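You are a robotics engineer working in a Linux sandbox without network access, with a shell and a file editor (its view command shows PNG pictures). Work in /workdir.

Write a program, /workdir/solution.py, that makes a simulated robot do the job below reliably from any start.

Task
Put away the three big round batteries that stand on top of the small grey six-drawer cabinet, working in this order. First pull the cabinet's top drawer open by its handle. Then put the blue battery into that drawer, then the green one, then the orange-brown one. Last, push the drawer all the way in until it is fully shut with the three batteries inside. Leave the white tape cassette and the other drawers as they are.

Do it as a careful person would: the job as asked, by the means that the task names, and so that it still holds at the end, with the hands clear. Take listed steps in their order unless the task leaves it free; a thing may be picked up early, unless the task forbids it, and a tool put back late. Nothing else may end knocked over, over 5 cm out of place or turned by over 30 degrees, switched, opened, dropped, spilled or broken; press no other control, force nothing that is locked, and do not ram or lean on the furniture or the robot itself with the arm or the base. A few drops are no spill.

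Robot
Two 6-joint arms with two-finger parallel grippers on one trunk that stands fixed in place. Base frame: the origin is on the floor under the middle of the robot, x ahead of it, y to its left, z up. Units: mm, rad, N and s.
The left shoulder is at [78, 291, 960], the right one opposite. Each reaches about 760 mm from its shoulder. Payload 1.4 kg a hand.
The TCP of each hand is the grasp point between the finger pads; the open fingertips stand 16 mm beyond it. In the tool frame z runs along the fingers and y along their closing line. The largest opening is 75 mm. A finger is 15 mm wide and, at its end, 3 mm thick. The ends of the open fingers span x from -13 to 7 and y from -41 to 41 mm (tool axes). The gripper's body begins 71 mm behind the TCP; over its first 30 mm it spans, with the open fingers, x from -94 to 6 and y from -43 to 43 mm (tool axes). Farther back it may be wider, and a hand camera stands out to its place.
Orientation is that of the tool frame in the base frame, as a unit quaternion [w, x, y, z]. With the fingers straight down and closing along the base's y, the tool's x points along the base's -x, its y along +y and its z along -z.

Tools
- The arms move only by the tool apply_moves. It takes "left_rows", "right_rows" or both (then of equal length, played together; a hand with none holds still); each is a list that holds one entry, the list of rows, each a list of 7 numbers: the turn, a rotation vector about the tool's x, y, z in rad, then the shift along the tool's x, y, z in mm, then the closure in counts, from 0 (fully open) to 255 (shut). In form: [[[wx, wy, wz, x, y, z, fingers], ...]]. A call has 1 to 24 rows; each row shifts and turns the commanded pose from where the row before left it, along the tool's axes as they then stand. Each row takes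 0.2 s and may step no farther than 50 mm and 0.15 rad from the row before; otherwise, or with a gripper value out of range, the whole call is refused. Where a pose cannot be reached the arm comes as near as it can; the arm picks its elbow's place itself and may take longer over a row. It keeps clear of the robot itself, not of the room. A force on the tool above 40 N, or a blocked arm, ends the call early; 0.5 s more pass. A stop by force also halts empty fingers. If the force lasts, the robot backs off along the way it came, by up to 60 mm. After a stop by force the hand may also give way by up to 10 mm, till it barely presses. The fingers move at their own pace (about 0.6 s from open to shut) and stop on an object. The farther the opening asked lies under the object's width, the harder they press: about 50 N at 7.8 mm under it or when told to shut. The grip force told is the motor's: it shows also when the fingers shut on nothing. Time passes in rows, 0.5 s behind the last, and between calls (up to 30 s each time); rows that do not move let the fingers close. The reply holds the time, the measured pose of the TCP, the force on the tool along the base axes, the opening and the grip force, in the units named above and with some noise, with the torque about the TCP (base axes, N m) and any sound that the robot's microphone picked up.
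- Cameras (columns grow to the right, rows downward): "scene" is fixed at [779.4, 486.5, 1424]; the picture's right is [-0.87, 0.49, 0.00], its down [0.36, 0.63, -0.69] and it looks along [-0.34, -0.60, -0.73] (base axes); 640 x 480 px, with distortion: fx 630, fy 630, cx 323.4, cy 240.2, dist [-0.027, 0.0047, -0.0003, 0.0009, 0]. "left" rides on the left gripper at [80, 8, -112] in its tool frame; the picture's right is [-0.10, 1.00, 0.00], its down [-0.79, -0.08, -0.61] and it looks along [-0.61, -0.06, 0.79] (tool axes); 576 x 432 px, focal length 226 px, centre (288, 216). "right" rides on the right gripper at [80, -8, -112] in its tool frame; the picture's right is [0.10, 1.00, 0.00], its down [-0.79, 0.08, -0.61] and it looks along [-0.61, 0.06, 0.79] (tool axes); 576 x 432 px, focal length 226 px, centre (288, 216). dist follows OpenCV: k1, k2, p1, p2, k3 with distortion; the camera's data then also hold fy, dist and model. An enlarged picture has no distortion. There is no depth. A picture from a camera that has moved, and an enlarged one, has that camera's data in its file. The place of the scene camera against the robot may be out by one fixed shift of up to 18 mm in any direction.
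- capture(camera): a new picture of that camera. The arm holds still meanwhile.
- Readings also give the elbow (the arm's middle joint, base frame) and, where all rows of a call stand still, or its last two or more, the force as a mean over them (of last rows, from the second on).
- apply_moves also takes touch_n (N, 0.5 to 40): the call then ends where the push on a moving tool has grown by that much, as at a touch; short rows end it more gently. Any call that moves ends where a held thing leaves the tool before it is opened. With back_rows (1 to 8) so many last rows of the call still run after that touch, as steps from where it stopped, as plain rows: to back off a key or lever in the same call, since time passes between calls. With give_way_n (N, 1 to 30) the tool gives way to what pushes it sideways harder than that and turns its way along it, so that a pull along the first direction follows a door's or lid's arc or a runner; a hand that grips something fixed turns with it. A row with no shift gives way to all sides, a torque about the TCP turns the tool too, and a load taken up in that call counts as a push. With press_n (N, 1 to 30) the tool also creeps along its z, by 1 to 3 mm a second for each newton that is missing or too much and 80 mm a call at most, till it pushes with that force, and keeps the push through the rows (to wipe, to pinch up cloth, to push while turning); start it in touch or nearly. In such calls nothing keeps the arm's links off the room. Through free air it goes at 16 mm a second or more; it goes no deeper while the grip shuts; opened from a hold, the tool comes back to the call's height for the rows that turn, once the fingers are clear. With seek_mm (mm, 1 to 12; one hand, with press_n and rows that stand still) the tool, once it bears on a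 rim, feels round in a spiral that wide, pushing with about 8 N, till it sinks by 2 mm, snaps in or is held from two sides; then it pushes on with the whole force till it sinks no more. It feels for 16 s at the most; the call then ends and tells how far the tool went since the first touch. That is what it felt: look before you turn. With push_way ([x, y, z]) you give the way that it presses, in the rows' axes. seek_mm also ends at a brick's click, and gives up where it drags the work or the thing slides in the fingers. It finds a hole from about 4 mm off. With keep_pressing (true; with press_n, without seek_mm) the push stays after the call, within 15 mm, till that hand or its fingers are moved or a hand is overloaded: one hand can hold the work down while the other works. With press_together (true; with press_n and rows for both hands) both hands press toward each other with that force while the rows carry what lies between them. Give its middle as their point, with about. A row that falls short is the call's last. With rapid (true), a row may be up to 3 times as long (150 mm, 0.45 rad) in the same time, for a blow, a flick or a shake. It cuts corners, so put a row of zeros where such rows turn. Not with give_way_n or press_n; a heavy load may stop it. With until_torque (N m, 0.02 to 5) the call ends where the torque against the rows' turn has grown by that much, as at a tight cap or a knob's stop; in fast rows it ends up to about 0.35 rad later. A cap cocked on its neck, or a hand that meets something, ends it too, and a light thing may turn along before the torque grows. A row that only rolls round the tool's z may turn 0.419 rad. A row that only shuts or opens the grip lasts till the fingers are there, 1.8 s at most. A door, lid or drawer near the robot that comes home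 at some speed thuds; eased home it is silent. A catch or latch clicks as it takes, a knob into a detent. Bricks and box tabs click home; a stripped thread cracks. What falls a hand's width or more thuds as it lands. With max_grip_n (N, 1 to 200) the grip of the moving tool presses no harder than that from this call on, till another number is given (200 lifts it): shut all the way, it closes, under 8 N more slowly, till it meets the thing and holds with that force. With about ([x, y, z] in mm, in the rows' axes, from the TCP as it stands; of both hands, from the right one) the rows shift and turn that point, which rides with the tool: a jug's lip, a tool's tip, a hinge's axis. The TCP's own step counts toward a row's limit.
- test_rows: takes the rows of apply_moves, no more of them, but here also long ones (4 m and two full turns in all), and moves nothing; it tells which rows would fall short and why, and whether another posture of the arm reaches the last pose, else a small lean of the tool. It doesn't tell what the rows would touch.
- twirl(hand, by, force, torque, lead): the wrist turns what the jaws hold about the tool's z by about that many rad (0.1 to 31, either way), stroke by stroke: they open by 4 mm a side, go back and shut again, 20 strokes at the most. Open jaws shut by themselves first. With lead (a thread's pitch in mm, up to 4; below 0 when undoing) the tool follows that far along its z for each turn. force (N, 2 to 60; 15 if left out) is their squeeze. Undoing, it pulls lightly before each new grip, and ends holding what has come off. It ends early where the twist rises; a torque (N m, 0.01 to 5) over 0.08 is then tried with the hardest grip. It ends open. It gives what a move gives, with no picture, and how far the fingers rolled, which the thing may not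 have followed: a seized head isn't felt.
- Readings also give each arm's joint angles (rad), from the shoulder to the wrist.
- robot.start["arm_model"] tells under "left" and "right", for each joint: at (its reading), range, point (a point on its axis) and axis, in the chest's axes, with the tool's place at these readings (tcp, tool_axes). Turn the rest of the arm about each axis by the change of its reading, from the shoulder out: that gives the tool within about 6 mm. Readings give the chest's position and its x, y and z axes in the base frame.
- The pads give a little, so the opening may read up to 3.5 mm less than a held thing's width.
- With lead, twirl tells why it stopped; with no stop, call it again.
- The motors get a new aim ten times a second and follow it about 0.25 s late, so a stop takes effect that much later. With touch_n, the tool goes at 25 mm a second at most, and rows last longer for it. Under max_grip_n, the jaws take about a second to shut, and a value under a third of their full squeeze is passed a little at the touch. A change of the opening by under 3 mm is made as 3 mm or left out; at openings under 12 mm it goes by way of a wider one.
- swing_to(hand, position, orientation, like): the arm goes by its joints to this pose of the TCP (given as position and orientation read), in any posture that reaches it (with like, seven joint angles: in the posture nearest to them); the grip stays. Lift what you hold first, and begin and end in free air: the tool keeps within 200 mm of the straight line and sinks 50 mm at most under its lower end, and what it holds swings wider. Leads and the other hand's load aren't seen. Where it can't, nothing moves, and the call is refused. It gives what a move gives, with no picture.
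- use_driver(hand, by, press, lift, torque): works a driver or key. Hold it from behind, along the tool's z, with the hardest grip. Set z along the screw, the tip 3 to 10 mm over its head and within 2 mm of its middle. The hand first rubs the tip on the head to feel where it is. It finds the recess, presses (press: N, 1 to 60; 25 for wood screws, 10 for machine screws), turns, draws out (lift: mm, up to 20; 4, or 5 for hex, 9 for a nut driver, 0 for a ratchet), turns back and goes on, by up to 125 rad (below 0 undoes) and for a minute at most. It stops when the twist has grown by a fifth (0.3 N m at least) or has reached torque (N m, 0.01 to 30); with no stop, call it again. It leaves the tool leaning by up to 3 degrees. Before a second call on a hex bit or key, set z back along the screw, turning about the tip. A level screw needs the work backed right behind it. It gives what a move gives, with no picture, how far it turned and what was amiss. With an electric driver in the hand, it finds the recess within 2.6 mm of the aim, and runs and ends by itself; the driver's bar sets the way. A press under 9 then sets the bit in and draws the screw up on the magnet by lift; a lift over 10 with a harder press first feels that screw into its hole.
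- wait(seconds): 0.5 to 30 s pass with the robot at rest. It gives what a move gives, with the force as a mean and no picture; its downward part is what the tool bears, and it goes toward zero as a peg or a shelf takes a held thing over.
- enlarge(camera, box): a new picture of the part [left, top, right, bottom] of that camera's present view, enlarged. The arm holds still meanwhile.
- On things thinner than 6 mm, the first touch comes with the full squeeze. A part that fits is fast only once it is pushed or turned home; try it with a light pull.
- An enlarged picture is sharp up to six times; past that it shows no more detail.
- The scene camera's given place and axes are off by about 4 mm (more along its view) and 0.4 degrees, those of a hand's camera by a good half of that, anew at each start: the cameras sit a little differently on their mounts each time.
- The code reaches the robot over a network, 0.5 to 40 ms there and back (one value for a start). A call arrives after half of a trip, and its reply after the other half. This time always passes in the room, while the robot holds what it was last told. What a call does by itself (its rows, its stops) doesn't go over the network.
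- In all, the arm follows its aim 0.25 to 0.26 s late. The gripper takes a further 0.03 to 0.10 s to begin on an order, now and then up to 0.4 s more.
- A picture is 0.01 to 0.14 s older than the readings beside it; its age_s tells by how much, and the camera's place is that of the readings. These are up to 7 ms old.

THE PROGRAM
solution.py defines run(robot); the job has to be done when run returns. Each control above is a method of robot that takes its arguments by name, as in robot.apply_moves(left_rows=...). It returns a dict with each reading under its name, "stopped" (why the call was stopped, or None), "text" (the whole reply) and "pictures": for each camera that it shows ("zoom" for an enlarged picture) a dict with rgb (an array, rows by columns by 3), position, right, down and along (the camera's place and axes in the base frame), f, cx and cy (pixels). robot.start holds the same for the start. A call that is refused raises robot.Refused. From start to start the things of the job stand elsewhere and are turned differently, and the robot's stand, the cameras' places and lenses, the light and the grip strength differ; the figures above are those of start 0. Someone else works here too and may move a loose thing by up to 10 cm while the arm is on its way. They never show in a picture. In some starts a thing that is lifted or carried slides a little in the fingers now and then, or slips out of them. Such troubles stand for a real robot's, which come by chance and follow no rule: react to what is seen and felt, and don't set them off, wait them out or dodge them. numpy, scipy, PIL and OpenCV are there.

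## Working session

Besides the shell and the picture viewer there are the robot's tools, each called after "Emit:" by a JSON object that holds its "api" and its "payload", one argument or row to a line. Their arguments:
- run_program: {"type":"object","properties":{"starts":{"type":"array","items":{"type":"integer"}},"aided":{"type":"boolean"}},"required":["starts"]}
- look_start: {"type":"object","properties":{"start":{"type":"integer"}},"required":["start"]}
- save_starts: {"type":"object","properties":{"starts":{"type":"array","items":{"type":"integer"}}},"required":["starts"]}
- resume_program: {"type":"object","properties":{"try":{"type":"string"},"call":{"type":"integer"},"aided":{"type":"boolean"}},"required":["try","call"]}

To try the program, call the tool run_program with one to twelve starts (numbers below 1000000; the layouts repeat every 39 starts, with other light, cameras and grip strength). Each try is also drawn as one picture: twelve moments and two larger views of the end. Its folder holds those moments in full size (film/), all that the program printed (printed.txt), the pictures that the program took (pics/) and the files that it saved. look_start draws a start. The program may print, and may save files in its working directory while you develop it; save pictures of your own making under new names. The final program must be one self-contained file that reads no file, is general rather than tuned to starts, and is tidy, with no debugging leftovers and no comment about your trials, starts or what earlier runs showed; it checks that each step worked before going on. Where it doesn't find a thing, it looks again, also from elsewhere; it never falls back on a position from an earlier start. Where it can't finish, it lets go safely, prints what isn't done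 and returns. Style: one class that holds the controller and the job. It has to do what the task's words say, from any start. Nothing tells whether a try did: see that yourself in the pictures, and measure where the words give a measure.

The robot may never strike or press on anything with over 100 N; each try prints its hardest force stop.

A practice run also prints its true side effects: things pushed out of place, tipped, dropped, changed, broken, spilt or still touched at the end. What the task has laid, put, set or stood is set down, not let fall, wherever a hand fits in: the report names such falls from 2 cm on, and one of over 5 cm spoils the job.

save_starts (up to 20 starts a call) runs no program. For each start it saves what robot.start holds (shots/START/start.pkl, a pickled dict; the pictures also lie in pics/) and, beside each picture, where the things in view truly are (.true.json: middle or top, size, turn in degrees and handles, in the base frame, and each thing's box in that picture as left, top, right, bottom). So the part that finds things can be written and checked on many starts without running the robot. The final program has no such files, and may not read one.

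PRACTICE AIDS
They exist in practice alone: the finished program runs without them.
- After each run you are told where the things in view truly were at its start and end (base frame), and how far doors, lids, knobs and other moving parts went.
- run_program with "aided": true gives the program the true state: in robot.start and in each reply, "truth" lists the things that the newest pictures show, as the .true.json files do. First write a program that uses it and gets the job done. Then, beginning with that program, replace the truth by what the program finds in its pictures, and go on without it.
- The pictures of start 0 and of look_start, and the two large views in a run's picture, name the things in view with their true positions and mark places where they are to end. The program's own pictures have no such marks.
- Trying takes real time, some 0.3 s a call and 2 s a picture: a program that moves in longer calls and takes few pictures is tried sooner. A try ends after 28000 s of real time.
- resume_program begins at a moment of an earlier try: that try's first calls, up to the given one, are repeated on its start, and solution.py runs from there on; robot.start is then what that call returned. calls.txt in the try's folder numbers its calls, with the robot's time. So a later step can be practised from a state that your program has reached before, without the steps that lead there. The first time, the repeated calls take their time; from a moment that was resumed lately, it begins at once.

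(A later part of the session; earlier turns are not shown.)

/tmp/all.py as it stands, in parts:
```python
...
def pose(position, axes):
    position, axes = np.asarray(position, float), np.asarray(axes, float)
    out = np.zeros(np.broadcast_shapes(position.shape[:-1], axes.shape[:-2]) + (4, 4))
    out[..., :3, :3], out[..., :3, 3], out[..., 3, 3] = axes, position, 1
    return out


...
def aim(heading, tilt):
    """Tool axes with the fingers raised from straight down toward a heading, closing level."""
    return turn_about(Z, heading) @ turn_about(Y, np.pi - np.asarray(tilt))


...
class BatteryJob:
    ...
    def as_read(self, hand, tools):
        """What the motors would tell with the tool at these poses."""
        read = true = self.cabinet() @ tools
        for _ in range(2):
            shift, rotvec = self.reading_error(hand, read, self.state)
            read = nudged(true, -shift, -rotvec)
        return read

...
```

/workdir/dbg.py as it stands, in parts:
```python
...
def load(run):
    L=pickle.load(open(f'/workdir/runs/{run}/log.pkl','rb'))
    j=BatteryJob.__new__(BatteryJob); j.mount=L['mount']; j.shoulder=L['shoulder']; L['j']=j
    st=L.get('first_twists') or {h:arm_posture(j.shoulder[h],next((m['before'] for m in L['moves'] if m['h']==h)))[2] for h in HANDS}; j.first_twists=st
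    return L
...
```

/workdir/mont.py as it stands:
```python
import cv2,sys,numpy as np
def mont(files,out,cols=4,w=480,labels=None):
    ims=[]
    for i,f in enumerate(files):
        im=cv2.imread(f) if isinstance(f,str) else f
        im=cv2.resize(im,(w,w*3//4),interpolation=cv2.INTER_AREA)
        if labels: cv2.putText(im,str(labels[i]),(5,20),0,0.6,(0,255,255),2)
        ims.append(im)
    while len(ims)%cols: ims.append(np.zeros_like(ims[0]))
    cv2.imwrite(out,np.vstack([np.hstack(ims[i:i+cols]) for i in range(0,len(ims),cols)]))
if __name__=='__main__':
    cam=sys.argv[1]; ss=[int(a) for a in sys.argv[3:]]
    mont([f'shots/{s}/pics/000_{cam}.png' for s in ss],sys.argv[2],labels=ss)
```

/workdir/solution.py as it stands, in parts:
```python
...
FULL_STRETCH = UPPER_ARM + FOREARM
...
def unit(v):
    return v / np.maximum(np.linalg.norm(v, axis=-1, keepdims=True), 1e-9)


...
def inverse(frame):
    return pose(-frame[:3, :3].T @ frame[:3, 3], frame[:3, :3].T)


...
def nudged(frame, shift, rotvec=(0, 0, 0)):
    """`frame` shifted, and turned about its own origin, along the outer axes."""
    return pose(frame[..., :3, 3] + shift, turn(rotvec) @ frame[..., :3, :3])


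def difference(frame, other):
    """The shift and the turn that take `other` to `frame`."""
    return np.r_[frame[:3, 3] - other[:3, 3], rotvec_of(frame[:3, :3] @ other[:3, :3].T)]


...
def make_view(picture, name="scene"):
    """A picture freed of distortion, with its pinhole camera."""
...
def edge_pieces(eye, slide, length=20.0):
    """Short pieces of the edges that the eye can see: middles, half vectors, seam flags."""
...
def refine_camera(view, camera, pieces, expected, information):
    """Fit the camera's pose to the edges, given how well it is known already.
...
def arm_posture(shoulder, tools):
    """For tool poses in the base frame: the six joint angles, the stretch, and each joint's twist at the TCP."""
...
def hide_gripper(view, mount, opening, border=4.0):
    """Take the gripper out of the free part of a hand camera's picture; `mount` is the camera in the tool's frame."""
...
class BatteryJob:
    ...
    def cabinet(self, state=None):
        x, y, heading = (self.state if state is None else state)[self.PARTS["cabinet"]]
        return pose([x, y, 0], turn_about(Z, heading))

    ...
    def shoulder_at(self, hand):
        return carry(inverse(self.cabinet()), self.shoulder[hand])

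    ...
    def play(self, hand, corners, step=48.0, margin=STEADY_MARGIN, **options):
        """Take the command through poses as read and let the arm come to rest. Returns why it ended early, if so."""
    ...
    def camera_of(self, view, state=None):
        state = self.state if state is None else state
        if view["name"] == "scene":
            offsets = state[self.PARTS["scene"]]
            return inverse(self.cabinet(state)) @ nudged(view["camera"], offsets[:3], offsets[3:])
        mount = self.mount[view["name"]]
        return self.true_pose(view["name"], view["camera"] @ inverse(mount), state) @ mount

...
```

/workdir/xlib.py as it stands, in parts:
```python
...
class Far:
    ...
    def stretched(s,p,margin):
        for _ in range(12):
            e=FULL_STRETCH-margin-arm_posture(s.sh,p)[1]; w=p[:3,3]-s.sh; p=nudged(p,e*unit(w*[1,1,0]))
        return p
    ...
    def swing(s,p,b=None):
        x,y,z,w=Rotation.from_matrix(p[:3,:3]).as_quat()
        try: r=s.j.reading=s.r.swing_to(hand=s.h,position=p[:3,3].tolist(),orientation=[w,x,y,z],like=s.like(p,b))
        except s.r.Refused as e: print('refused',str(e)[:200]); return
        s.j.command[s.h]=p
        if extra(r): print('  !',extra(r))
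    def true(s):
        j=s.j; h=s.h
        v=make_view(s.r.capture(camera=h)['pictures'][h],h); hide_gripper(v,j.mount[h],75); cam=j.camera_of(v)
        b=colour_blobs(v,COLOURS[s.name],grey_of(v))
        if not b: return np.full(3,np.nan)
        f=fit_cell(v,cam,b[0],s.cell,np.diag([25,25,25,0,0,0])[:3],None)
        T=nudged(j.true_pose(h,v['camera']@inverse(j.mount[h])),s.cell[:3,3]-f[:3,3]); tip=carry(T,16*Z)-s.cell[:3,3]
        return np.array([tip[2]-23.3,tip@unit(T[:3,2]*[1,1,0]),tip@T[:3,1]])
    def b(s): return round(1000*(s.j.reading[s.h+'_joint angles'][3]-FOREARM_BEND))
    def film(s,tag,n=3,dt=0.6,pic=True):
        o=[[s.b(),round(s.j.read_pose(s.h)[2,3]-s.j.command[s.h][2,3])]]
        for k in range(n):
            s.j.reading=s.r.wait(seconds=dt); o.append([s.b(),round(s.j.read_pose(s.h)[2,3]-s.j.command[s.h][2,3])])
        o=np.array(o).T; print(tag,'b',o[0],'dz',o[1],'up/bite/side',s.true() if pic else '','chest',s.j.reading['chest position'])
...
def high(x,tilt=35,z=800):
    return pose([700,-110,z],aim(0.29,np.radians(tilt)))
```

Emit:
{"api": "resume_program", "payload": {
  "try": "035_start19",
  "call": 53
}}

```text
start 19: the program ran to its end; ended at 160 s after 77 calls; force stops 0; side effects: none; picture: runs/038_start19/film.png
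truly, at the start (base frame, mm): top manuals cabinet drawer middle [698.0, -20.0, 537.0], slid to 0.0 (shut 0.0, open 315.0); d cell middle [757.0, -75.0, 650.0], turned -73.0 degrees; d cell middle [664.0, -126.0, 650.0], turned -136.0 degrees; d cell middle [662.0, -45.0, 650.0], turned -52.0 degrees; dehumidifier power button middle [612.0, -465.0, 920.0], slid to -0.0 (shut 0.0, open 4.0)
truly, at the end (base frame, mm): top manuals cabinet drawer middle [451.0, -20.0, 537.0], slid to 246.3 (shut 0.0, open 315.0); d cell middle [757.0, -75.0, 650.0], turned -73.0 degrees; top manuals cabinet drawer inside top [525.0, -20.0, 516.0], turned -90.0 degrees; d cell middle [664.0, -126.0, 650.0], turned -136.0 degrees; d cell middle [662.0, -45.0, 650.0], turned -52.0 degrees; new label tape cassette middle [830.0, -20.0, 630.0], turned 90.0 degrees; dehumidifier cord middle [881.0, -300.0, 684.0]; dehumidifier plug middle [956.0, -230.0, 800.0], turned -90.0 degrees; dehumidifier power button middle [612.0, -465.0, 920.0], slid to -0.0 (shut 0.0, open 4.0); second manuals cabinet drawer middle [698.0, -20.0, 441.0], slid to 0.0 (shut 0.0, open 315.0); furnace burner door middle [298.0, 593.0, 1160.0], turned to 0.0 degrees (shut 0.0, open 100.0)
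truly, parts that move: top manuals cabinet drawer slides from 0 (shut) to 315 (open) mm: 0 at the start, 0 to 246.3 on the way, 246.3 at the end; dehumidifier power button slides from 0 (shut) to 4 (open) mm: -0 at the start, -0 to -0 on the way, -0 at the end; second manuals cabinet drawer slides from 0 (shut) to 315 (open) mm: 0 at the start, 0 to 0 on the way, 0 at the end; furnace service switch turns from 0 (shut) to 50 (open) degrees: 50 at the start, 50 to 50 on the way, 50 at the end; third manuals cabinet drawer slides from 0 (shut) to 315 (open) mm: 0 at the start, 0 to 0 on the way, 0 at the end; furnace burner door turns from 0 (shut) to 100 (open) degrees: 0 at the start, 0 to 0 on the way, 0 at the end
m60 b [1006 1006] dz [-10 -10] true margin 78.2 z-cmd 0 sup 76
m30 b [711 711 711] dz [5 5 5] true margin 46.6 z-cmd 15 sup 66
m15 b [502 500 500] dz [7 7 7] true margin 33.6 z-cmd 17 sup 62
m8 b [366 366 366] dz [11 11 11] true margin 54.7 z-cmd 21 sup 65
m4 b [263 264 264] dz [9 9 8] true margin 24.2 z-cmd 17 sup 64
swing0.02 b [97 93 83 92 92 93] dz [  1 -21 -16 -18 -18 -18] true margin 30.5 z-cmd -11 sup 61
 b [93 93 95] dz [-18 -18 -17] true margin 30.3 z-cmd -11 sup 63
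swing0.0 b [81 65 67 76 76 76] dz [  0 -18 -12 -15 -14 -14] true margin 29.8 z-cmd -8 sup 61
 b [76 78 78] dz [-14 -14 -14] true margin 30.8 z-cmd -8 sup 60
m-0.5 b [81 81 81 81 81] dz [-14 -14 -14 -14 -14] true margin 30.4 z-cmd -8 sup 63
m-1 b [81 81 81 83 83] dz [-11 -11 -11 -11 -11] true margin 29.5 z-cmd -4 sup 59
m-1.3 b [92 92 92 92 92] dz [-10 -10 -10 -10 -10] true margin 28.7 z-cmd -3 sup 60
m-1.6 b [90 90 90 90 90] dz [-10  -9  -9  -9  -9] true margin 28.8 z-cmd -2 sup 61
m-1.9 b [90 88 88 88 88] dz [-9 -8 -9 -8 -8] true margin 28.0 z-cmd -1 sup 61
m-2.2 b [88 88 88 86 86] dz [-8 -8 -8 -8 -8] true margin 29.0 z-cmd -1 sup 62
```

```bash
cd /workdir && cat >> xlib.py <<'EOF'
def _true(s):
    j=s.j; h=s.h
    v=make_view(s.r.capture(camera=h)['pictures'][h],h); hide_gripper(v,j.mount[h],75); cam=j.camera_of(v)
    out=unit((cam[:3,3]-j.shoulder_at(h))*[1,1,0]); I=np.linalg.inv(np.diag([12,8,8,.01,.02,.01])**2); P=edge_pieces(cam[:3,3],j.slide)
    c,sup,_,_=max((refine_camera(v,nudged(cam,d*out),P,nudged(cam,d*out),I) for d in range(-30,25,6)),key=lambda f:f[1])
    T=j.cabinet()@c@inverse(j.mount[h]); q,st,_=arm_posture(s.sh,T); d=difference(c,cam)
    return f'true margin {FULL_STRETCH-st:.1f} out {d[:3]@out:.1f} z {d[2]:.1f} pitch {np.degrees(d[4]):.1f} sup {sup:.0f}'
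Far.true=_true
EOF
cat > x5.py <<'EOF'
def run(robot):
    x=Far(robot,'035_start19',53,'right','blue'); B=high(x,30,760)
    x.j.play('right',[nudged(x.j.command['right'],70*Z),x.stretched(B,60)],20); x.swing(x.stretched(B,60)); x.film('m60',1)
    for m in (30,20,15,12,10,8,7,6,5,4,3.5,3,2.5,2,1.5,1,0.5,1,1.5,2,2.5,3,4,5,6,8,10,15):
        x.j.play('right',[x.stretched(B,m)],margin=0); x.film(f'm{m}',2,1.0)
        if x.b()<-30 or x.j.reading['stopped']: break
EOF
cat src/[a-y]_*.py xlib.py x5.py > solution.py
```

```text
(no output)
```

Emit:
{"api": "resume_program", "payload": {
  "try": "035_start19",
  "call": 53
}}

```text
start 19: the program ran to its end; ended at 202 s after 116 calls; force stops 0; side effects: none; picture: runs/039_start19/film.png
truly, at the start (base frame, mm): top manuals cabinet drawer middle [698.0, -20.0, 537.0], slid to 0.0 (shut 0.0, open 315.0); d cell middle [757.0, -75.0, 650.0], turned -73.0 degrees; d cell middle [664.0, -126.0, 650.0], turned -136.0 degrees; d cell middle [662.0, -45.0, 650.0], turned -52.0 degrees; dehumidifier power button middle [612.0, -465.0, 920.0], slid to -0.0 (shut 0.0, open 4.0)
truly, at the end (base frame, mm): top manuals cabinet drawer middle [451.0, -20.0, 537.0], slid to 246.3 (shut 0.0, open 315.0); d cell middle [757.0, -75.0, 650.0], turned -73.0 degrees; top manuals cabinet drawer inside top [525.0, -20.0, 516.0], turned -90.0 degrees; d cell middle [664.0, -126.0, 650.0], turned -136.0 degrees; d cell middle [662.0, -45.0, 650.0], turned -52.0 degrees; new label tape cassette middle [830.0, -20.0, 630.0], turned 90.0 degrees; dehumidifier cord middle [881.0, -300.0, 684.0]; dehumidifier plug middle [956.0, -230.0, 800.0], turned -90.0 degrees; second manuals cabinet drawer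 middle [698.0, -20.0, 441.0], slid to 0.0 (shut 0.0, open 315.0); dehumidifier power button middle [612.0, -465.0, 920.0], slid to -0.0 (shut 0.0, open 4.0); furnace burner door middle [298.0, 593.0, 1160.0], turned to 0.0 degrees (shut 0.0, open 100.0); third manuals cabinet drawer middle [698.0, -20.0, 345.0], slid to 0.0 (shut 0.0, open 315.0)
truly, parts that move: top manuals cabinet drawer slides from 0 (shut) to 315 (open) mm: 0 at the start, 0 to 246.3 on the way, 246.3 at the end; dehumidifier power button slides from 0 (shut) to 4 (open) mm: -0 at the start, -0 to -0 on the way, -0 at the end; second manuals cabinet drawer slides from 0 (shut) to 315 (open) mm: 0 at the start, 0 to 0 on the way, 0 at the end; furnace service switch turns from 0 (shut) to 50 (open) degrees: 50 at the start, 50 to 50 on the way, 50 at the end; third manuals cabinet drawer slides from 0 (shut) to 315 (open) mm: 0 at the start, 0 to 0 on the way, 0 at the end; furnace burner door turns from 0 (shut) to 100 (open) degrees: 0 at the start, 0 to 0 on the way, 0 at the end
m60 b [992 990] dz [-8 -8] true margin 76.5 out 3.2 z 3.1 pitch -0.2 sup 75
m30 b [701 701 701] dz [5 5 5] true margin 46.8 out 2.4 z 2.6 pitch -0.3 sup 74
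m20 b [572 572 572] dz [6 6 6] true margin 37.3 out 1.3 z 2.3 pitch -0.4 sup 76
m15 b [484 483 483] dz [6 6 6] true margin 32.7 out 0.3 z 2.3 pitch -0.4 sup 77
m12 b [432 432 432] dz [5 5 5] true margin 30.1 out 0.4 z 1.9 pitch -0.4 sup 74
m10 b [399 399 399] dz [6 6 5] true margin 29.0 out -0.5 z 1.9 pitch -0.4 sup 73
m8 b [353 353 353] dz [5 5 5] true margin 27.5 out -1.2 z 1.7 pitch -0.4 sup 71
m7 b [339 339 339] dz [5 5 5] true margin 27.4 out -1.9 z 2.0 pitch -0.4 sup 73
m6 b [313 313 313] dz [5 5 5] true margin 26.9 out -2.6 z 1.8 pitch -0.3 sup 73
m5 b [284 285 285] dz [5 5 5] true margin 26.7 out -3.4 z 1.8 pitch -0.4 sup 71
m4 b [254 254 254] dz [5 5 5] true margin 26.8 out -4.7 z 1.7 pitch -0.3 sup 71
m3.5 b [223 223 224] dz [5 4 4] true margin 27.0 out -5.5 z 1.6 pitch -0.4 sup 74
m3 b [224 224 224] dz [4 4 4] true margin 26.9 out -5.5 z 1.7 pitch -0.3 sup 73
m2.5 b [226 226 226] dz [4 4 3] true margin 27.1 out -5.7 z 1.5 pitch -0.3 sup 75
m2 b [205 207 207] dz [2 2 2] true margin 27.4 out -6.9 z 1.4 pitch -0.3 sup 75
m1.5 b [186 186 186] dz [-1 -1 -1] true margin 28.6 out -8.3 z 1.4 pitch -0.3 sup 75
m1 b [167 167 167] dz [-4 -4 -4] true margin 29.6 out -9.7 z 1.5 pitch -0.3 sup 75
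m0.5 b [167 168 168] dz [-4 -4 -4] true margin 29.7 out -9.8 z 1.5 pitch -0.3 sup 75
m1 b [168 168 170] dz [-4 -4 -4] true margin 29.9 out -9.9 z 1.5 pitch -0.3 sup 76
m1.5 b [236 235 235] dz [-4 -3 -3] true margin 30.4 out -8.5 z 1.5 pitch -0.3 sup 75
m2 b [235 233 226] dz [-3 -3 -2] true margin 29.9 out -8.4 z 1.4 pitch -0.4 sup 75
m2.5 b [228 226 226] dz [-1 -1 -1] true margin 29.3 out -7.8 z 1.6 pitch -0.3 sup 74
m3 b [270 270 268] dz [-1 -1  0] true margin 29.2 out -6.3 z 2.1 pitch -0.3 sup 73
m4 b [268 268 268] dz [0 0 0] true margin 29.2 out -6.3 z 1.8 pitch -0.4 sup 74
m5 b [310 310 310] dz [0 0 0] true margin 28.8 out -4.4 z 1.8 pitch -0.4 sup 75
m6 b [319 317 317] dz [0 0 1] true margin 28.6 out -4.1 z 1.9 pitch -0.3 sup 75
m8 b [385 385 383] dz [-3 -2 -2] true margin 29.7 out -2.0 z 2.0 pitch -0.3 sup 75
m10 b [408 408 408] dz [-2 -2 -2] true margin 29.4 out -1.0 z 2.2 pitch -0.3 sup 73
m15 b [493 493 493] dz [-9 -9 -9] true margin 32.6 out 0.9 z 2.2 pitch -0.3 sup 74
```

```bash
cd /workdir
cat > m10.py <<'EOF'
from dbg import *
seen={}
for d in sorted(glob.glob('runs/0[1-9][0-9]_start*/log.pkl')):
    run=d.split('/')[1]; s=int(run.split('start')[1])
    if int(run[:3])<18: continue
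    try:
        L=load(run); j=L['j']; e=[e for e in L['log'] if 'state' in e]
        e=[x for x in e if 'close_look' in x['st']] or e; e=e[0]
        if len(e['state'])!=33: continue
        j.state=e['state']; g=[]
        for h,sg in (('left',-1),('right',1)):
            p=pose(j.shoulder[h]+[640,sg*220,-280],aim(sg*0.33,np.radians(65))); T=inverse(j.cabinet())@p
            g.append(arm_posture(j.shoulder[h],p)[1]-arm_posture(j.shoulder[h],j.as_read(h,T))[1])
        seen[s]=g
    except Exception as x: pass
print({k:np.round(v).astype(int).tolist() for k,v in sorted(seen.items())}); a=np.array(list(seen.values())); print(a.mean(0),a.std(0))
EOF
python3 m10.py
```

```text
{1: [-3, 4], 10: [9, 4], 11: [1, -14], 13: [2, -6], 14: [-8, 8], 16: [7, 2], 17: [17, -2], 19: [0, -15], 20: [10, 0], 21: [5, -2], 22: [-17, 9], 23: [3, 1], 36: [3, -16]}
[ 2.3 -2.1] [8.2 8.2]
```

```bash
cd /workdir && ls && ls src ckpt && wc -l src/* && cat build.sh
```

```text
__pycache__
build.sh
chk.py
ckpt
dbg.py
devwrap.py
e1.py
e2.py
ed.py
g1.py
g2.py
kin.py
lib0.py
lib1.py
m1.py
m10.py
m2.py
m3.py
m4.py
m5.py
m6.py
m7.py
m8.py
m9.py
mont.py
pics
runs
shots
solution.py
src
start0
summ.py
t1.py
t2.py
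t3.py
t4.py
t5.py
t6.py
tr.sh
v
x1.py
x2.py
x3.py
x4.py
x5.py
xlib.py
ckpt:
01
02
03

src:
a_base.py
b_view.py
c_cab.py
d_cells.py
e_arm.py
f_ctl.py
g_plan.py
h_job.py
  108 src/a_base.py
   50 src/b_view.py
  198 src/c_cab.py
  152 src/d_cells.py
   91 src/e_arm.py
  293 src/f_ctl.py
  205 src/g_plan.py
  397 src/h_job.py
 1494 total
#!/bin/bash
# build.sh -> final solution.py ; build.sh dev [extra.py] -> with tracing wrapper (trace.txt, log.pkl in the run folder)
cd /workdir; cat src/[a-y]_*.py > solution.py
if [ "$1" = dev ]; then cat devwrap.py $2 >> solution.py; fi
python3 -m py_compile solution.py
```

```bash
cd /workdir && mkdir -p ckpt/04 && cp src/* ckpt/04/ && cat src/a_base.py src/b_view.py src/c_cab.py
```

```text
"""Put three batteries away in the top drawer of the small grey cabinet."""
import contextlib
import functools
import itertools
import re

import cv2
import numpy as np
from scipy.ndimage import gaussian_filter1d
from scipy.optimize import least_squares
from scipy.spatial.transform import Rotation

X, Y, Z = np.eye(3)
HANDS = ("left", "right")

# The cabinet's frame (mm): origin on the floor under the middle of its front, x into it, z up.
HALF_WIDTH, DEPTH, TOP = 140.0, 400.0, 620.0
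SEAM_Y = 118.0
DRAWER_TOP, DRAWER_PITCH = 600.0, 96.0
PANEL = 15.0
INNER_Y, WALL_TOP, FLOOR = 100.0, 574.0, 516.0
HANDLE_OUT, HANDLE_Z, BAR = 40.0, 552.0, 13.0

# The batteries, in the order of the task, with the shares of red, green and blue in their bands.
COLOURS = {"blue": (0.19, 0.29, 0.52), "green": (0.25, 0.48, 0.27), "orange-brown": (0.55, 0.28, 0.17)}
CELL_RADIUS, CELL_LENGTH = 16.5, 60.0
BAND_RADIUS, BAND_HALF, BAND_MIDDLE = 16.8, 19.3, 36.7
CASSETTE_LABEL, CASSETTE_RADIUS, CASSETTE_HEIGHT = (0.46, 0.43, 0.11), 52.0, 20.0

# The arms (mm): links, the TCP from the wrist's centre, the hand camera's housing.
SHOULDER_OUT, UPPER_ARM, FOREARM, WRIST_LINK, FOREARM_BEND = 20.0, 264.0, 252.24, 74.0, 0.2402
FULL_STRETCH = UPPER_ARM + FOREARM
TCP_FROM_WRIST = np.array([44.0, 0.0, 166.4])
CAMERA_HOUSING = np.array([87.0, 0.0, -121.0])
FULL_OPENING, FINGER_END = 75.0, 16.0
FRICTION_LAG = np.array([0.003, 0.011, 0.006, 0.006, 0.007, 0.006])


# ------------------------------------------------------------------ poses

def turn(rotvec):
    rotvec = np.asarray(rotvec, float)
    return Rotation.from_rotvec(rotvec.reshape(-1, 3)).as_matrix().reshape(rotvec.shape + (3,))


def turn_about(axis, angle):
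    return turn(np.asarray(angle, float)[..., None] * axis)


def rotvec_of(matrix):
    return Rotation.from_matrix(matrix).as_rotvec()


def unit(v):
    return v / np.maximum(np.linalg.norm(v, axis=-1, keepdims=True), 1e-9)


def grid(*values):
    """All combinations of the values, one to a row."""
    return np.array(list(itertools.product(*values)), float)


def pose(position, axes):
    position, axes = np.asarray(position, float), np.asarray(axes, float)
    out = np.zeros(np.broadcast_shapes(position.shape[:-1], axes.shape[:-2]) + (4, 4))
    out[..., :3, :3], out[..., :3, 3], out[..., 3, 3] = axes, position, 1
    return out


def inverse(frame):
    return pose(-frame[:3, :3].T @ frame[:3, 3], frame[:3, :3].T)


def carry(frame, points):
    """Points given in `frame`, in the frame that `frame` is given in."""
    return np.asarray(points, float) @ frame[:3, :3].T + frame[:3, 3]


def nudged(frame, shift, rotvec=(0, 0, 0)):
    """`frame` shifted, and turned about its own origin, along the outer axes."""
    return pose(frame[..., :3, 3] + shift, turn(rotvec) @ frame[..., :3, :3])


def difference(frame, other):
    """The shift and the turn that take `other` to `frame`."""
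    return np.r_[frame[:3, 3] - other[:3, 3], rotvec_of(frame[:3, :3] @ other[:3, :3].T)]


def halfway(frame, other):
    return nudged(frame, *np.split(difference(other, frame) / 2, 2))


def aim(heading, tilt):
    """Tool axes with the fingers raised from straight down toward a heading, closing level."""
    return turn_about(Z, heading) @ turn_about(Y, np.pi - np.asarray(tilt))


def along_path(corners, step, angle=0.12):
    """Poses at even steps along straight legs, without the first corner."""
    poses = []
    for a, b in zip(corners, corners[1:]):
        change = difference(b, a)
        count = int(np.ceil(max(np.linalg.norm(change[:3]) / step, np.linalg.norm(change[3:]) / angle, 1)))
        part = np.arange(1, count + 1)[:, None] / count
        poses.append(nudged(a, part * change[:3], part * change[3:]))
    return np.concatenate(poses)


# ------------------------------------------------------------------ pictures

def make_view(picture, name="scene"):
    """A picture freed of distortion, with its pinhole camera."""
    rgb, f = np.asarray(picture["rgb"], np.uint8), float(picture["f"])
    centre = np.array([picture["cx"], picture["cy"]]) - 0.5
    if picture.get("dist") is not None and np.any(picture["dist"]):
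        ideal = np.array([[f, 0, centre[0]], [0, f, centre[1]], [0, 0, 1]])
        real = ideal.copy()
        real[1, 1] = picture.get("fy", f)
        rgb = cv2.undistort(rgb, real, np.asarray(picture["dist"], float), None, ideal)
    axes = np.array([picture["right"], picture["down"], picture["along"]], float).T
    log = np.log(rgb.astype(np.float32) + 12)
    return {"name": name, "rgb": rgb, "f": f, "centre": centre,
            "camera": pose(picture["position"], Rotation.from_matrix(axes).as_matrix()),
            "tone": np.dstack([log.mean(axis=2), log[..., 0] - log[..., 2]]),
            "free": np.ones(rgb.shape[:2], bool)}


def project(view, camera, points):
    """Pixels of points; NaN for those behind the camera."""
    local = (np.asarray(points, float) - camera[:3, 3]) @ camera[:3, :3]
    return pixels_of(view, local)


def pixels_of(view, local):
    depth = np.where(local[..., 2:] > 15, local[..., 2:], np.nan)
    return view["centre"] + view["f"] * local[..., :2] / depth


def ray(view, camera, pixel):
    flat = (np.asarray(pixel, float) - view["centre"]) / view["f"]
    return unit(np.concatenate([flat, np.ones_like(flat[..., :1])], -1) @ camera[:3, :3].T)


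def in_sight(view, pixels, margin=3):
    """Which pixels lie in the free part of the picture, and their rows and columns."""
    height, width = view["free"].shape
    col, row = np.moveaxis(np.nan_to_num(pixels, nan=-1e3), -1, 0)
    inside = (col > margin) & (col < width - 1 - margin) & (row > margin) & (row < height - 1 - margin)
    col, row = (np.where(inside, v + 0.5, 0).astype(int) for v in (col, row))
    return inside & view["free"][row, col], row, col


def sample(image, pixels):
    flat = np.nan_to_num(pixels).astype(np.float32).reshape(len(pixels), -1, 2)
    values = cv2.remap(image, flat, None, cv2.INTER_LINEAR, borderMode=cv2.BORDER_REPLICATE)
    return values.reshape(pixels.shape[:-1] + image.shape[2:])


# ------------------------------------------------------------------ seeing the cabinet

def cabinet_boxes(slide):
    """The cabinet and its top drawer, drawn out by `slide`, as boxes (low corner, high corner)."""
    boxes = [((0, -HALF_WIDTH, 0), (DEPTH, HALF_WIDTH, TOP))]
    if slide > PANEL:
        bottom, wall = DRAWER_TOP - DRAWER_PITCH + 1, INNER_Y + 2.5
        boxes += [((-slide, 1 - SEAM_Y, bottom), (PANEL - slide, SEAM_Y - 1, DRAWER_TOP - 1.5)),
                  ((PANEL - slide, -wall, bottom + 5), (0, wall, FLOOR)),
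                  ((PANEL - slide, -wall, FLOOR), (0, -INNER_Y, WALL_TOP)),
                  ((PANEL - slide, INNER_Y, FLOOR), (0, wall, WALL_TOP))]
    return np.array(boxes, float)


def cabinet_edges(slide):
    """The straight edges that don't move with the drawer, as (end, end, is a dark seam)."""
    drawn_out = slide > PANEL
    edges = [((x, -HALF_WIDTH, TOP), (x, HALF_WIDTH, TOP), False) for x in (0, DEPTH)]
    for side in (-1, 1):
        outer, seam, wall = side * HALF_WIDTH, side * SEAM_Y, side * (INNER_Y + 2.5)
        edges += [((0, outer, TOP), (DEPTH, outer, TOP), False), ((0, seam, TOP), (DEPTH, seam, TOP), True),
                  ((0, outer, 20), (0, outer, TOP), False), ((DEPTH, outer, 200), (DEPTH, outer, TOP), False),
                  ((0, seam, 20), (0, seam, DRAWER_TOP - drawn_out * DRAWER_PITCH), True)]
        if drawn_out:
            edges.append(((PANEL - slide, wall, WALL_TOP), (0, wall, WALL_TOP), False))
    for row in range(2 * drawn_out, 6):
        z = DRAWER_TOP - row * DRAWER_PITCH
        edges.append(((0, -SEAM_Y, z), (0, SEAM_Y, z), True))
    return edges


def hidden(eye, points, slide):
    """Which points the cabinet or its drawer hide from the eye; none if `slide` is None."""
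    if slide is None:
        return np.zeros(len(points), bool)
    boxes = cabinet_boxes(slide)[:, :, None]
    way = np.where(np.abs(points - eye) < 1e-6, 1e-6, points - eye)
    a, b = (boxes[:, 0] + 0.6 - eye) / way, (boxes[:, 1] - 0.6 - eye) / way
    enter, leave = np.minimum(a, b).max(-1), np.maximum(a, b).min(-1)
    return ((enter < leave) & (enter < 1) & (leave > 0)).any(0)


def edge_pieces(eye, slide, length=20.0):
    """Short pieces of the edges that the eye can see: middles, half vectors, seam flags."""
    middles, halves, seams = [], [], []
    for a, b, seam in cabinet_edges(slide):
        a, b = np.array(a, float), np.array(b, float)
        count = max(1, round(np.linalg.norm(b - a) / length))
        middles += [a + (b - a) * (i + 0.5) / count for i in range(count)]
        halves += [(b - a) / (2 * count)] * count
        seams += [seam] * count
    seen = ~hidden(eye, np.array(middles), slide)
    return np.array(middles)[seen], np.array(halves)[seen], np.array(seams)[seen]


def line_maps(view, reach, bins=24):
    """For each direction, how near every pixel is to a straight line that runs that way."""
    grey = cv2.GaussianBlur(view["tone"][..., 0], (0, 0), 0.7)
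    grey = np.clip((grey - 3.3) * 110, 0, 255).astype(np.uint8)
    found = cv2.createLineSegmentDetector(cv2.LSD_REFINE_STD, 0.8, 0.6, 0.6).detect(grey)[0]
    blank = np.full((bins,) + grey.shape, 255, np.uint8)
    for x0, y0, x1, y1 in ([] if found is None else found[:, 0]):
        if np.hypot(x1 - x0, y1 - y0) > 14:
            way = np.arctan2(y1 - y0, x1 - x0) / np.pi * bins
            for k in (int(np.floor(way)), int(np.floor(way)) + 1):
                cv2.line(blank[k % bins], (round(x0), round(y0)), (round(x1), round(y1)), 0)
    near = [1 - np.minimum(cv2.distanceTransform(b, cv2.DIST_L2, 3) / reach, 1) ** 2 for b in blank]
    return np.array([n - cv2.blur(n, (61, 61)) for n in near])


def best_cameras(view, axes, eyes, pieces, cost, keep, reach=7.0):
    """Of many camera poses, a few different ones that lay the pieces on lines in the picture."""
    if "lines" not in view:
        view["lines"] = line_maps(view, reach)
    maps = view["lines"]
    middles, halves = pieces[0].astype(np.float32), pieces[1].astype(np.float32)
    scores = []
    for first in range(0, len(eyes), 2000):
        a, e = (v[first:first + 2000].astype(np.float32) for v in (axes, eyes))
        local = (middles - e[:, None]) @ a
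        at = pixels_of(view, local)
        way = np.nan_to_num(pixels_of(view, local + halves @ a) - at)
        ok, row, col = in_sight(view, at)
        k = np.round(np.arctan2(way[..., 1], way[..., 0]) / np.pi * len(maps)).astype(int) % len(maps)
        weight = np.minimum(np.linalg.norm(way, axis=-1) / 6, 1.5)
        scores.append((maps[k, row, col] * ok * weight).sum(1))
    chosen, layouts = [], []
    for i in np.argsort(cost - np.concatenate(scores))[:300]:
        camera = pose(eyes[i], axes[i])
        layout = project(view, camera, middles)
        if all(np.nanmedian(np.linalg.norm(layout - other, axis=1)) > 1.5 * reach for other in layouts):
            chosen.append(camera)
            layouts.append(layout)
            if len(chosen) == keep:
                break
    return chosen


def match_pieces(view, camera, pieces, span):
    """Find each piece within `span` pixels of where it is expected.

    Returns the pieces' indices, the pixels found, the normals and the weights."""
    middles, halves, seams = pieces
    a, b = project(view, camera, middles - halves), project(view, camera, middles + halves)
    index = np.flatnonzero(in_sight(view, a)[0] & in_sight(view, b)[0])
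    if not len(index):
        return index, np.zeros((0, 2)), np.zeros((0, 2)), np.zeros(0)
    a, b = a[index], b[index]
    normals = unit(b - a)[:, ::-1] * [1, -1]
    offsets = np.arange(-span - 4, span + 4.1, 0.5)
    along = a[:, None] + np.linspace(0.05, 0.95, 10)[:, None] * (b - a)[:, None]
    strips = along[:, None] + offsets[:, None, None] * normals[:, None, None]
    profile = sample(view["tone"], strips).mean(axis=2)
    profile -= profile.mean(axis=1, keepdims=True)
    step = 2 * np.linalg.norm(gaussian_filter1d(profile, 1.8, axis=1, order=1), axis=2)
    valley = 6 * gaussian_filter1d(profile[..., 0], 2.0, axis=1, order=2)
    strength = np.where(seams[index, None], np.maximum(valley, 0), step)
    peak = (strength > np.roll(strength, 1, 1)) & (strength >= np.roll(strength, -1, 1))
    merit = peak * (np.abs(offsets) <= span) * np.sqrt(strength) * np.exp(-0.7 * (offsets / span) ** 2)
    k = np.clip(merit.argmax(axis=1), 1, len(offsets) - 2)
    before, here, after = (strength[np.arange(len(k)), k + i] for i in (-1, 0, 1))
    offset = offsets[k] + 0.25 * (before - after) / np.minimum(before - 2 * here + after, -1e-9)
    offset = np.clip(offset, -span, span)
    weights = (merit.max(axis=1) > 0) * here ** 2 / (here ** 2 + 0.008 ** 2)
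    weights *= np.minimum(np.linalg.norm(b - a, axis=1) / 12, 1.5)
    return index, project(view, camera, middles[index]) + offset[:, None] * normals, normals, weights


def refine_camera(view, camera, pieces, expected, information):
    """Fit the camera's pose to the edges, given how well it is known already.

    Returns the pose, the support in the picture, the share of edges met, and the information."""
    total, support, share = information, 0.0, 0.0
    for span in (9, 7, 5, 3, 2):
        index, found, normals, weights = match_pieces(view, camera, pieces, span)
        if len(index) < 4:
            break
        points = pieces[0][index]
        for _ in range(4):
            arm = points - camera[:3, 3]
            local = arm @ camera[:3, :3]
            misfit = np.nan_to_num(((pixels_of(view, local) - found) * normals).sum(1), nan=99)
            slope = np.c_[normals, -(normals * local[:, :2]).sum(1) / local[:, 2]]
            slope = (slope * view["f"] / local[:, 2:]) @ camera[:3, :3].T
            jacobian = -np.c_[slope, np.cross(arm, slope)]
            trust = weights / (1 + (misfit / (0.45 * span)) ** 2) ** 2
            total = jacobian.T * trust @ jacobian + information
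            change = np.linalg.solve(total, -jacobian.T @ (trust * misfit)
                                     - information @ difference(camera, expected))
            camera = nudged(camera, change[:3], change[3:])
        support = trust.sum()
        share = np.mean((np.abs(misfit) < 1) & (weights > 0.1))
    away = difference(camera, expected)
    return camera, support - 0.3 * away @ information @ away, share, total


def track_camera(view, expected, slide, covariance):
    """The camera's pose in the cabinet's frame, searched for around the expected one."""
    pieces = edge_pieces(expected[:3, 3], slide)
    sigma = np.sqrt(np.diag(covariance))
    limit = 3 * np.hypot(sigma[3:].max(), sigma[:3].max() / 500)
    pan, roll = (np.linspace(-limit, limit, 2 * int(limit / s + 0.5) + 1) for s in (6 / view["f"], 0.025))
    turns = grid(pan, pan, roll)
    turns = turns[np.linalg.norm(turns, axis=1) <= 1.2 * limit]
    starts = best_cameras(view, expected[:3, :3] @ turn(turns), np.tile(expected[:3, 3], (len(turns), 1)),
                          pieces, 3 * (turns ** 2).sum(1) / limit ** 2, keep=8)
    information = np.linalg.inv(covariance)
    return max((refine_camera(view, start, pieces, expected, information) for start in [expected] + starts),
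               key=lambda fit: fit[1])


def cabinet_guesses(view, near, turn_sigma):
    """Camera poses from which the picture could show a shut cabinet that faces the robot
    with its top under `near` (base frame), best first."""
    camera, fits = view["camera"], []
    spots = grid(np.arange(0, DEPTH, 12), np.arange(-HALF_WIDTH, HALF_WIDTH, 12), [0])
    information = np.diag(np.array([40, 40, 12, turn_sigma, turn_sigma, 0.1]) ** -2.0)
    for sector in np.arctan2(near[1], near[0]) + np.radians([-50, -25, 0, 25, 50]):
        frames = turn_about(Z, sector + np.radians(np.arange(-11.25, 12, 2.5)))
        axes = np.repeat([f.T @ camera[:3, :3] for f in frames], len(spots), axis=0)
        eyes = np.concatenate([(camera[:3, 3] - [near[0], near[1], 0]) @ f + spots for f in frames])
        for start in best_cameras(view, axes, eyes, edge_pieces(eyes.mean(0), 0, length=40), 0, keep=3):
            fits.append(refine_camera(view, start, edge_pieces(start[:3, 3], 0), start, information))
    return [fit[0] for fit in sorted(fits, key=lambda fit: -fit[1])]


def step_across(view, camera, x):
    """How much darker the picture gets across a line along the top of the drawer's front at `x`, toward the back."""
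    line = grid([x], np.arange(-95, 96, 5), [DRAWER_TOP - 1.5])
    pixels = project(view, camera, line)
    along = unit(project(view, camera, line + Y) - pixels)
    across = project(view, camera, line + X) - pixels
    across = 1.5 * unit(across - along * (across * along).sum(1, keepdims=True))
    steps = (sample(view["tone"], pixels - across) - sample(view["tone"], pixels + across))[:, 0]
    seen = in_sight(view, pixels)[0] & ~hidden(camera[:3, 3], line, 0)
    return float(np.median(steps[seen])) if seen.sum() > 12 else 0.0
```

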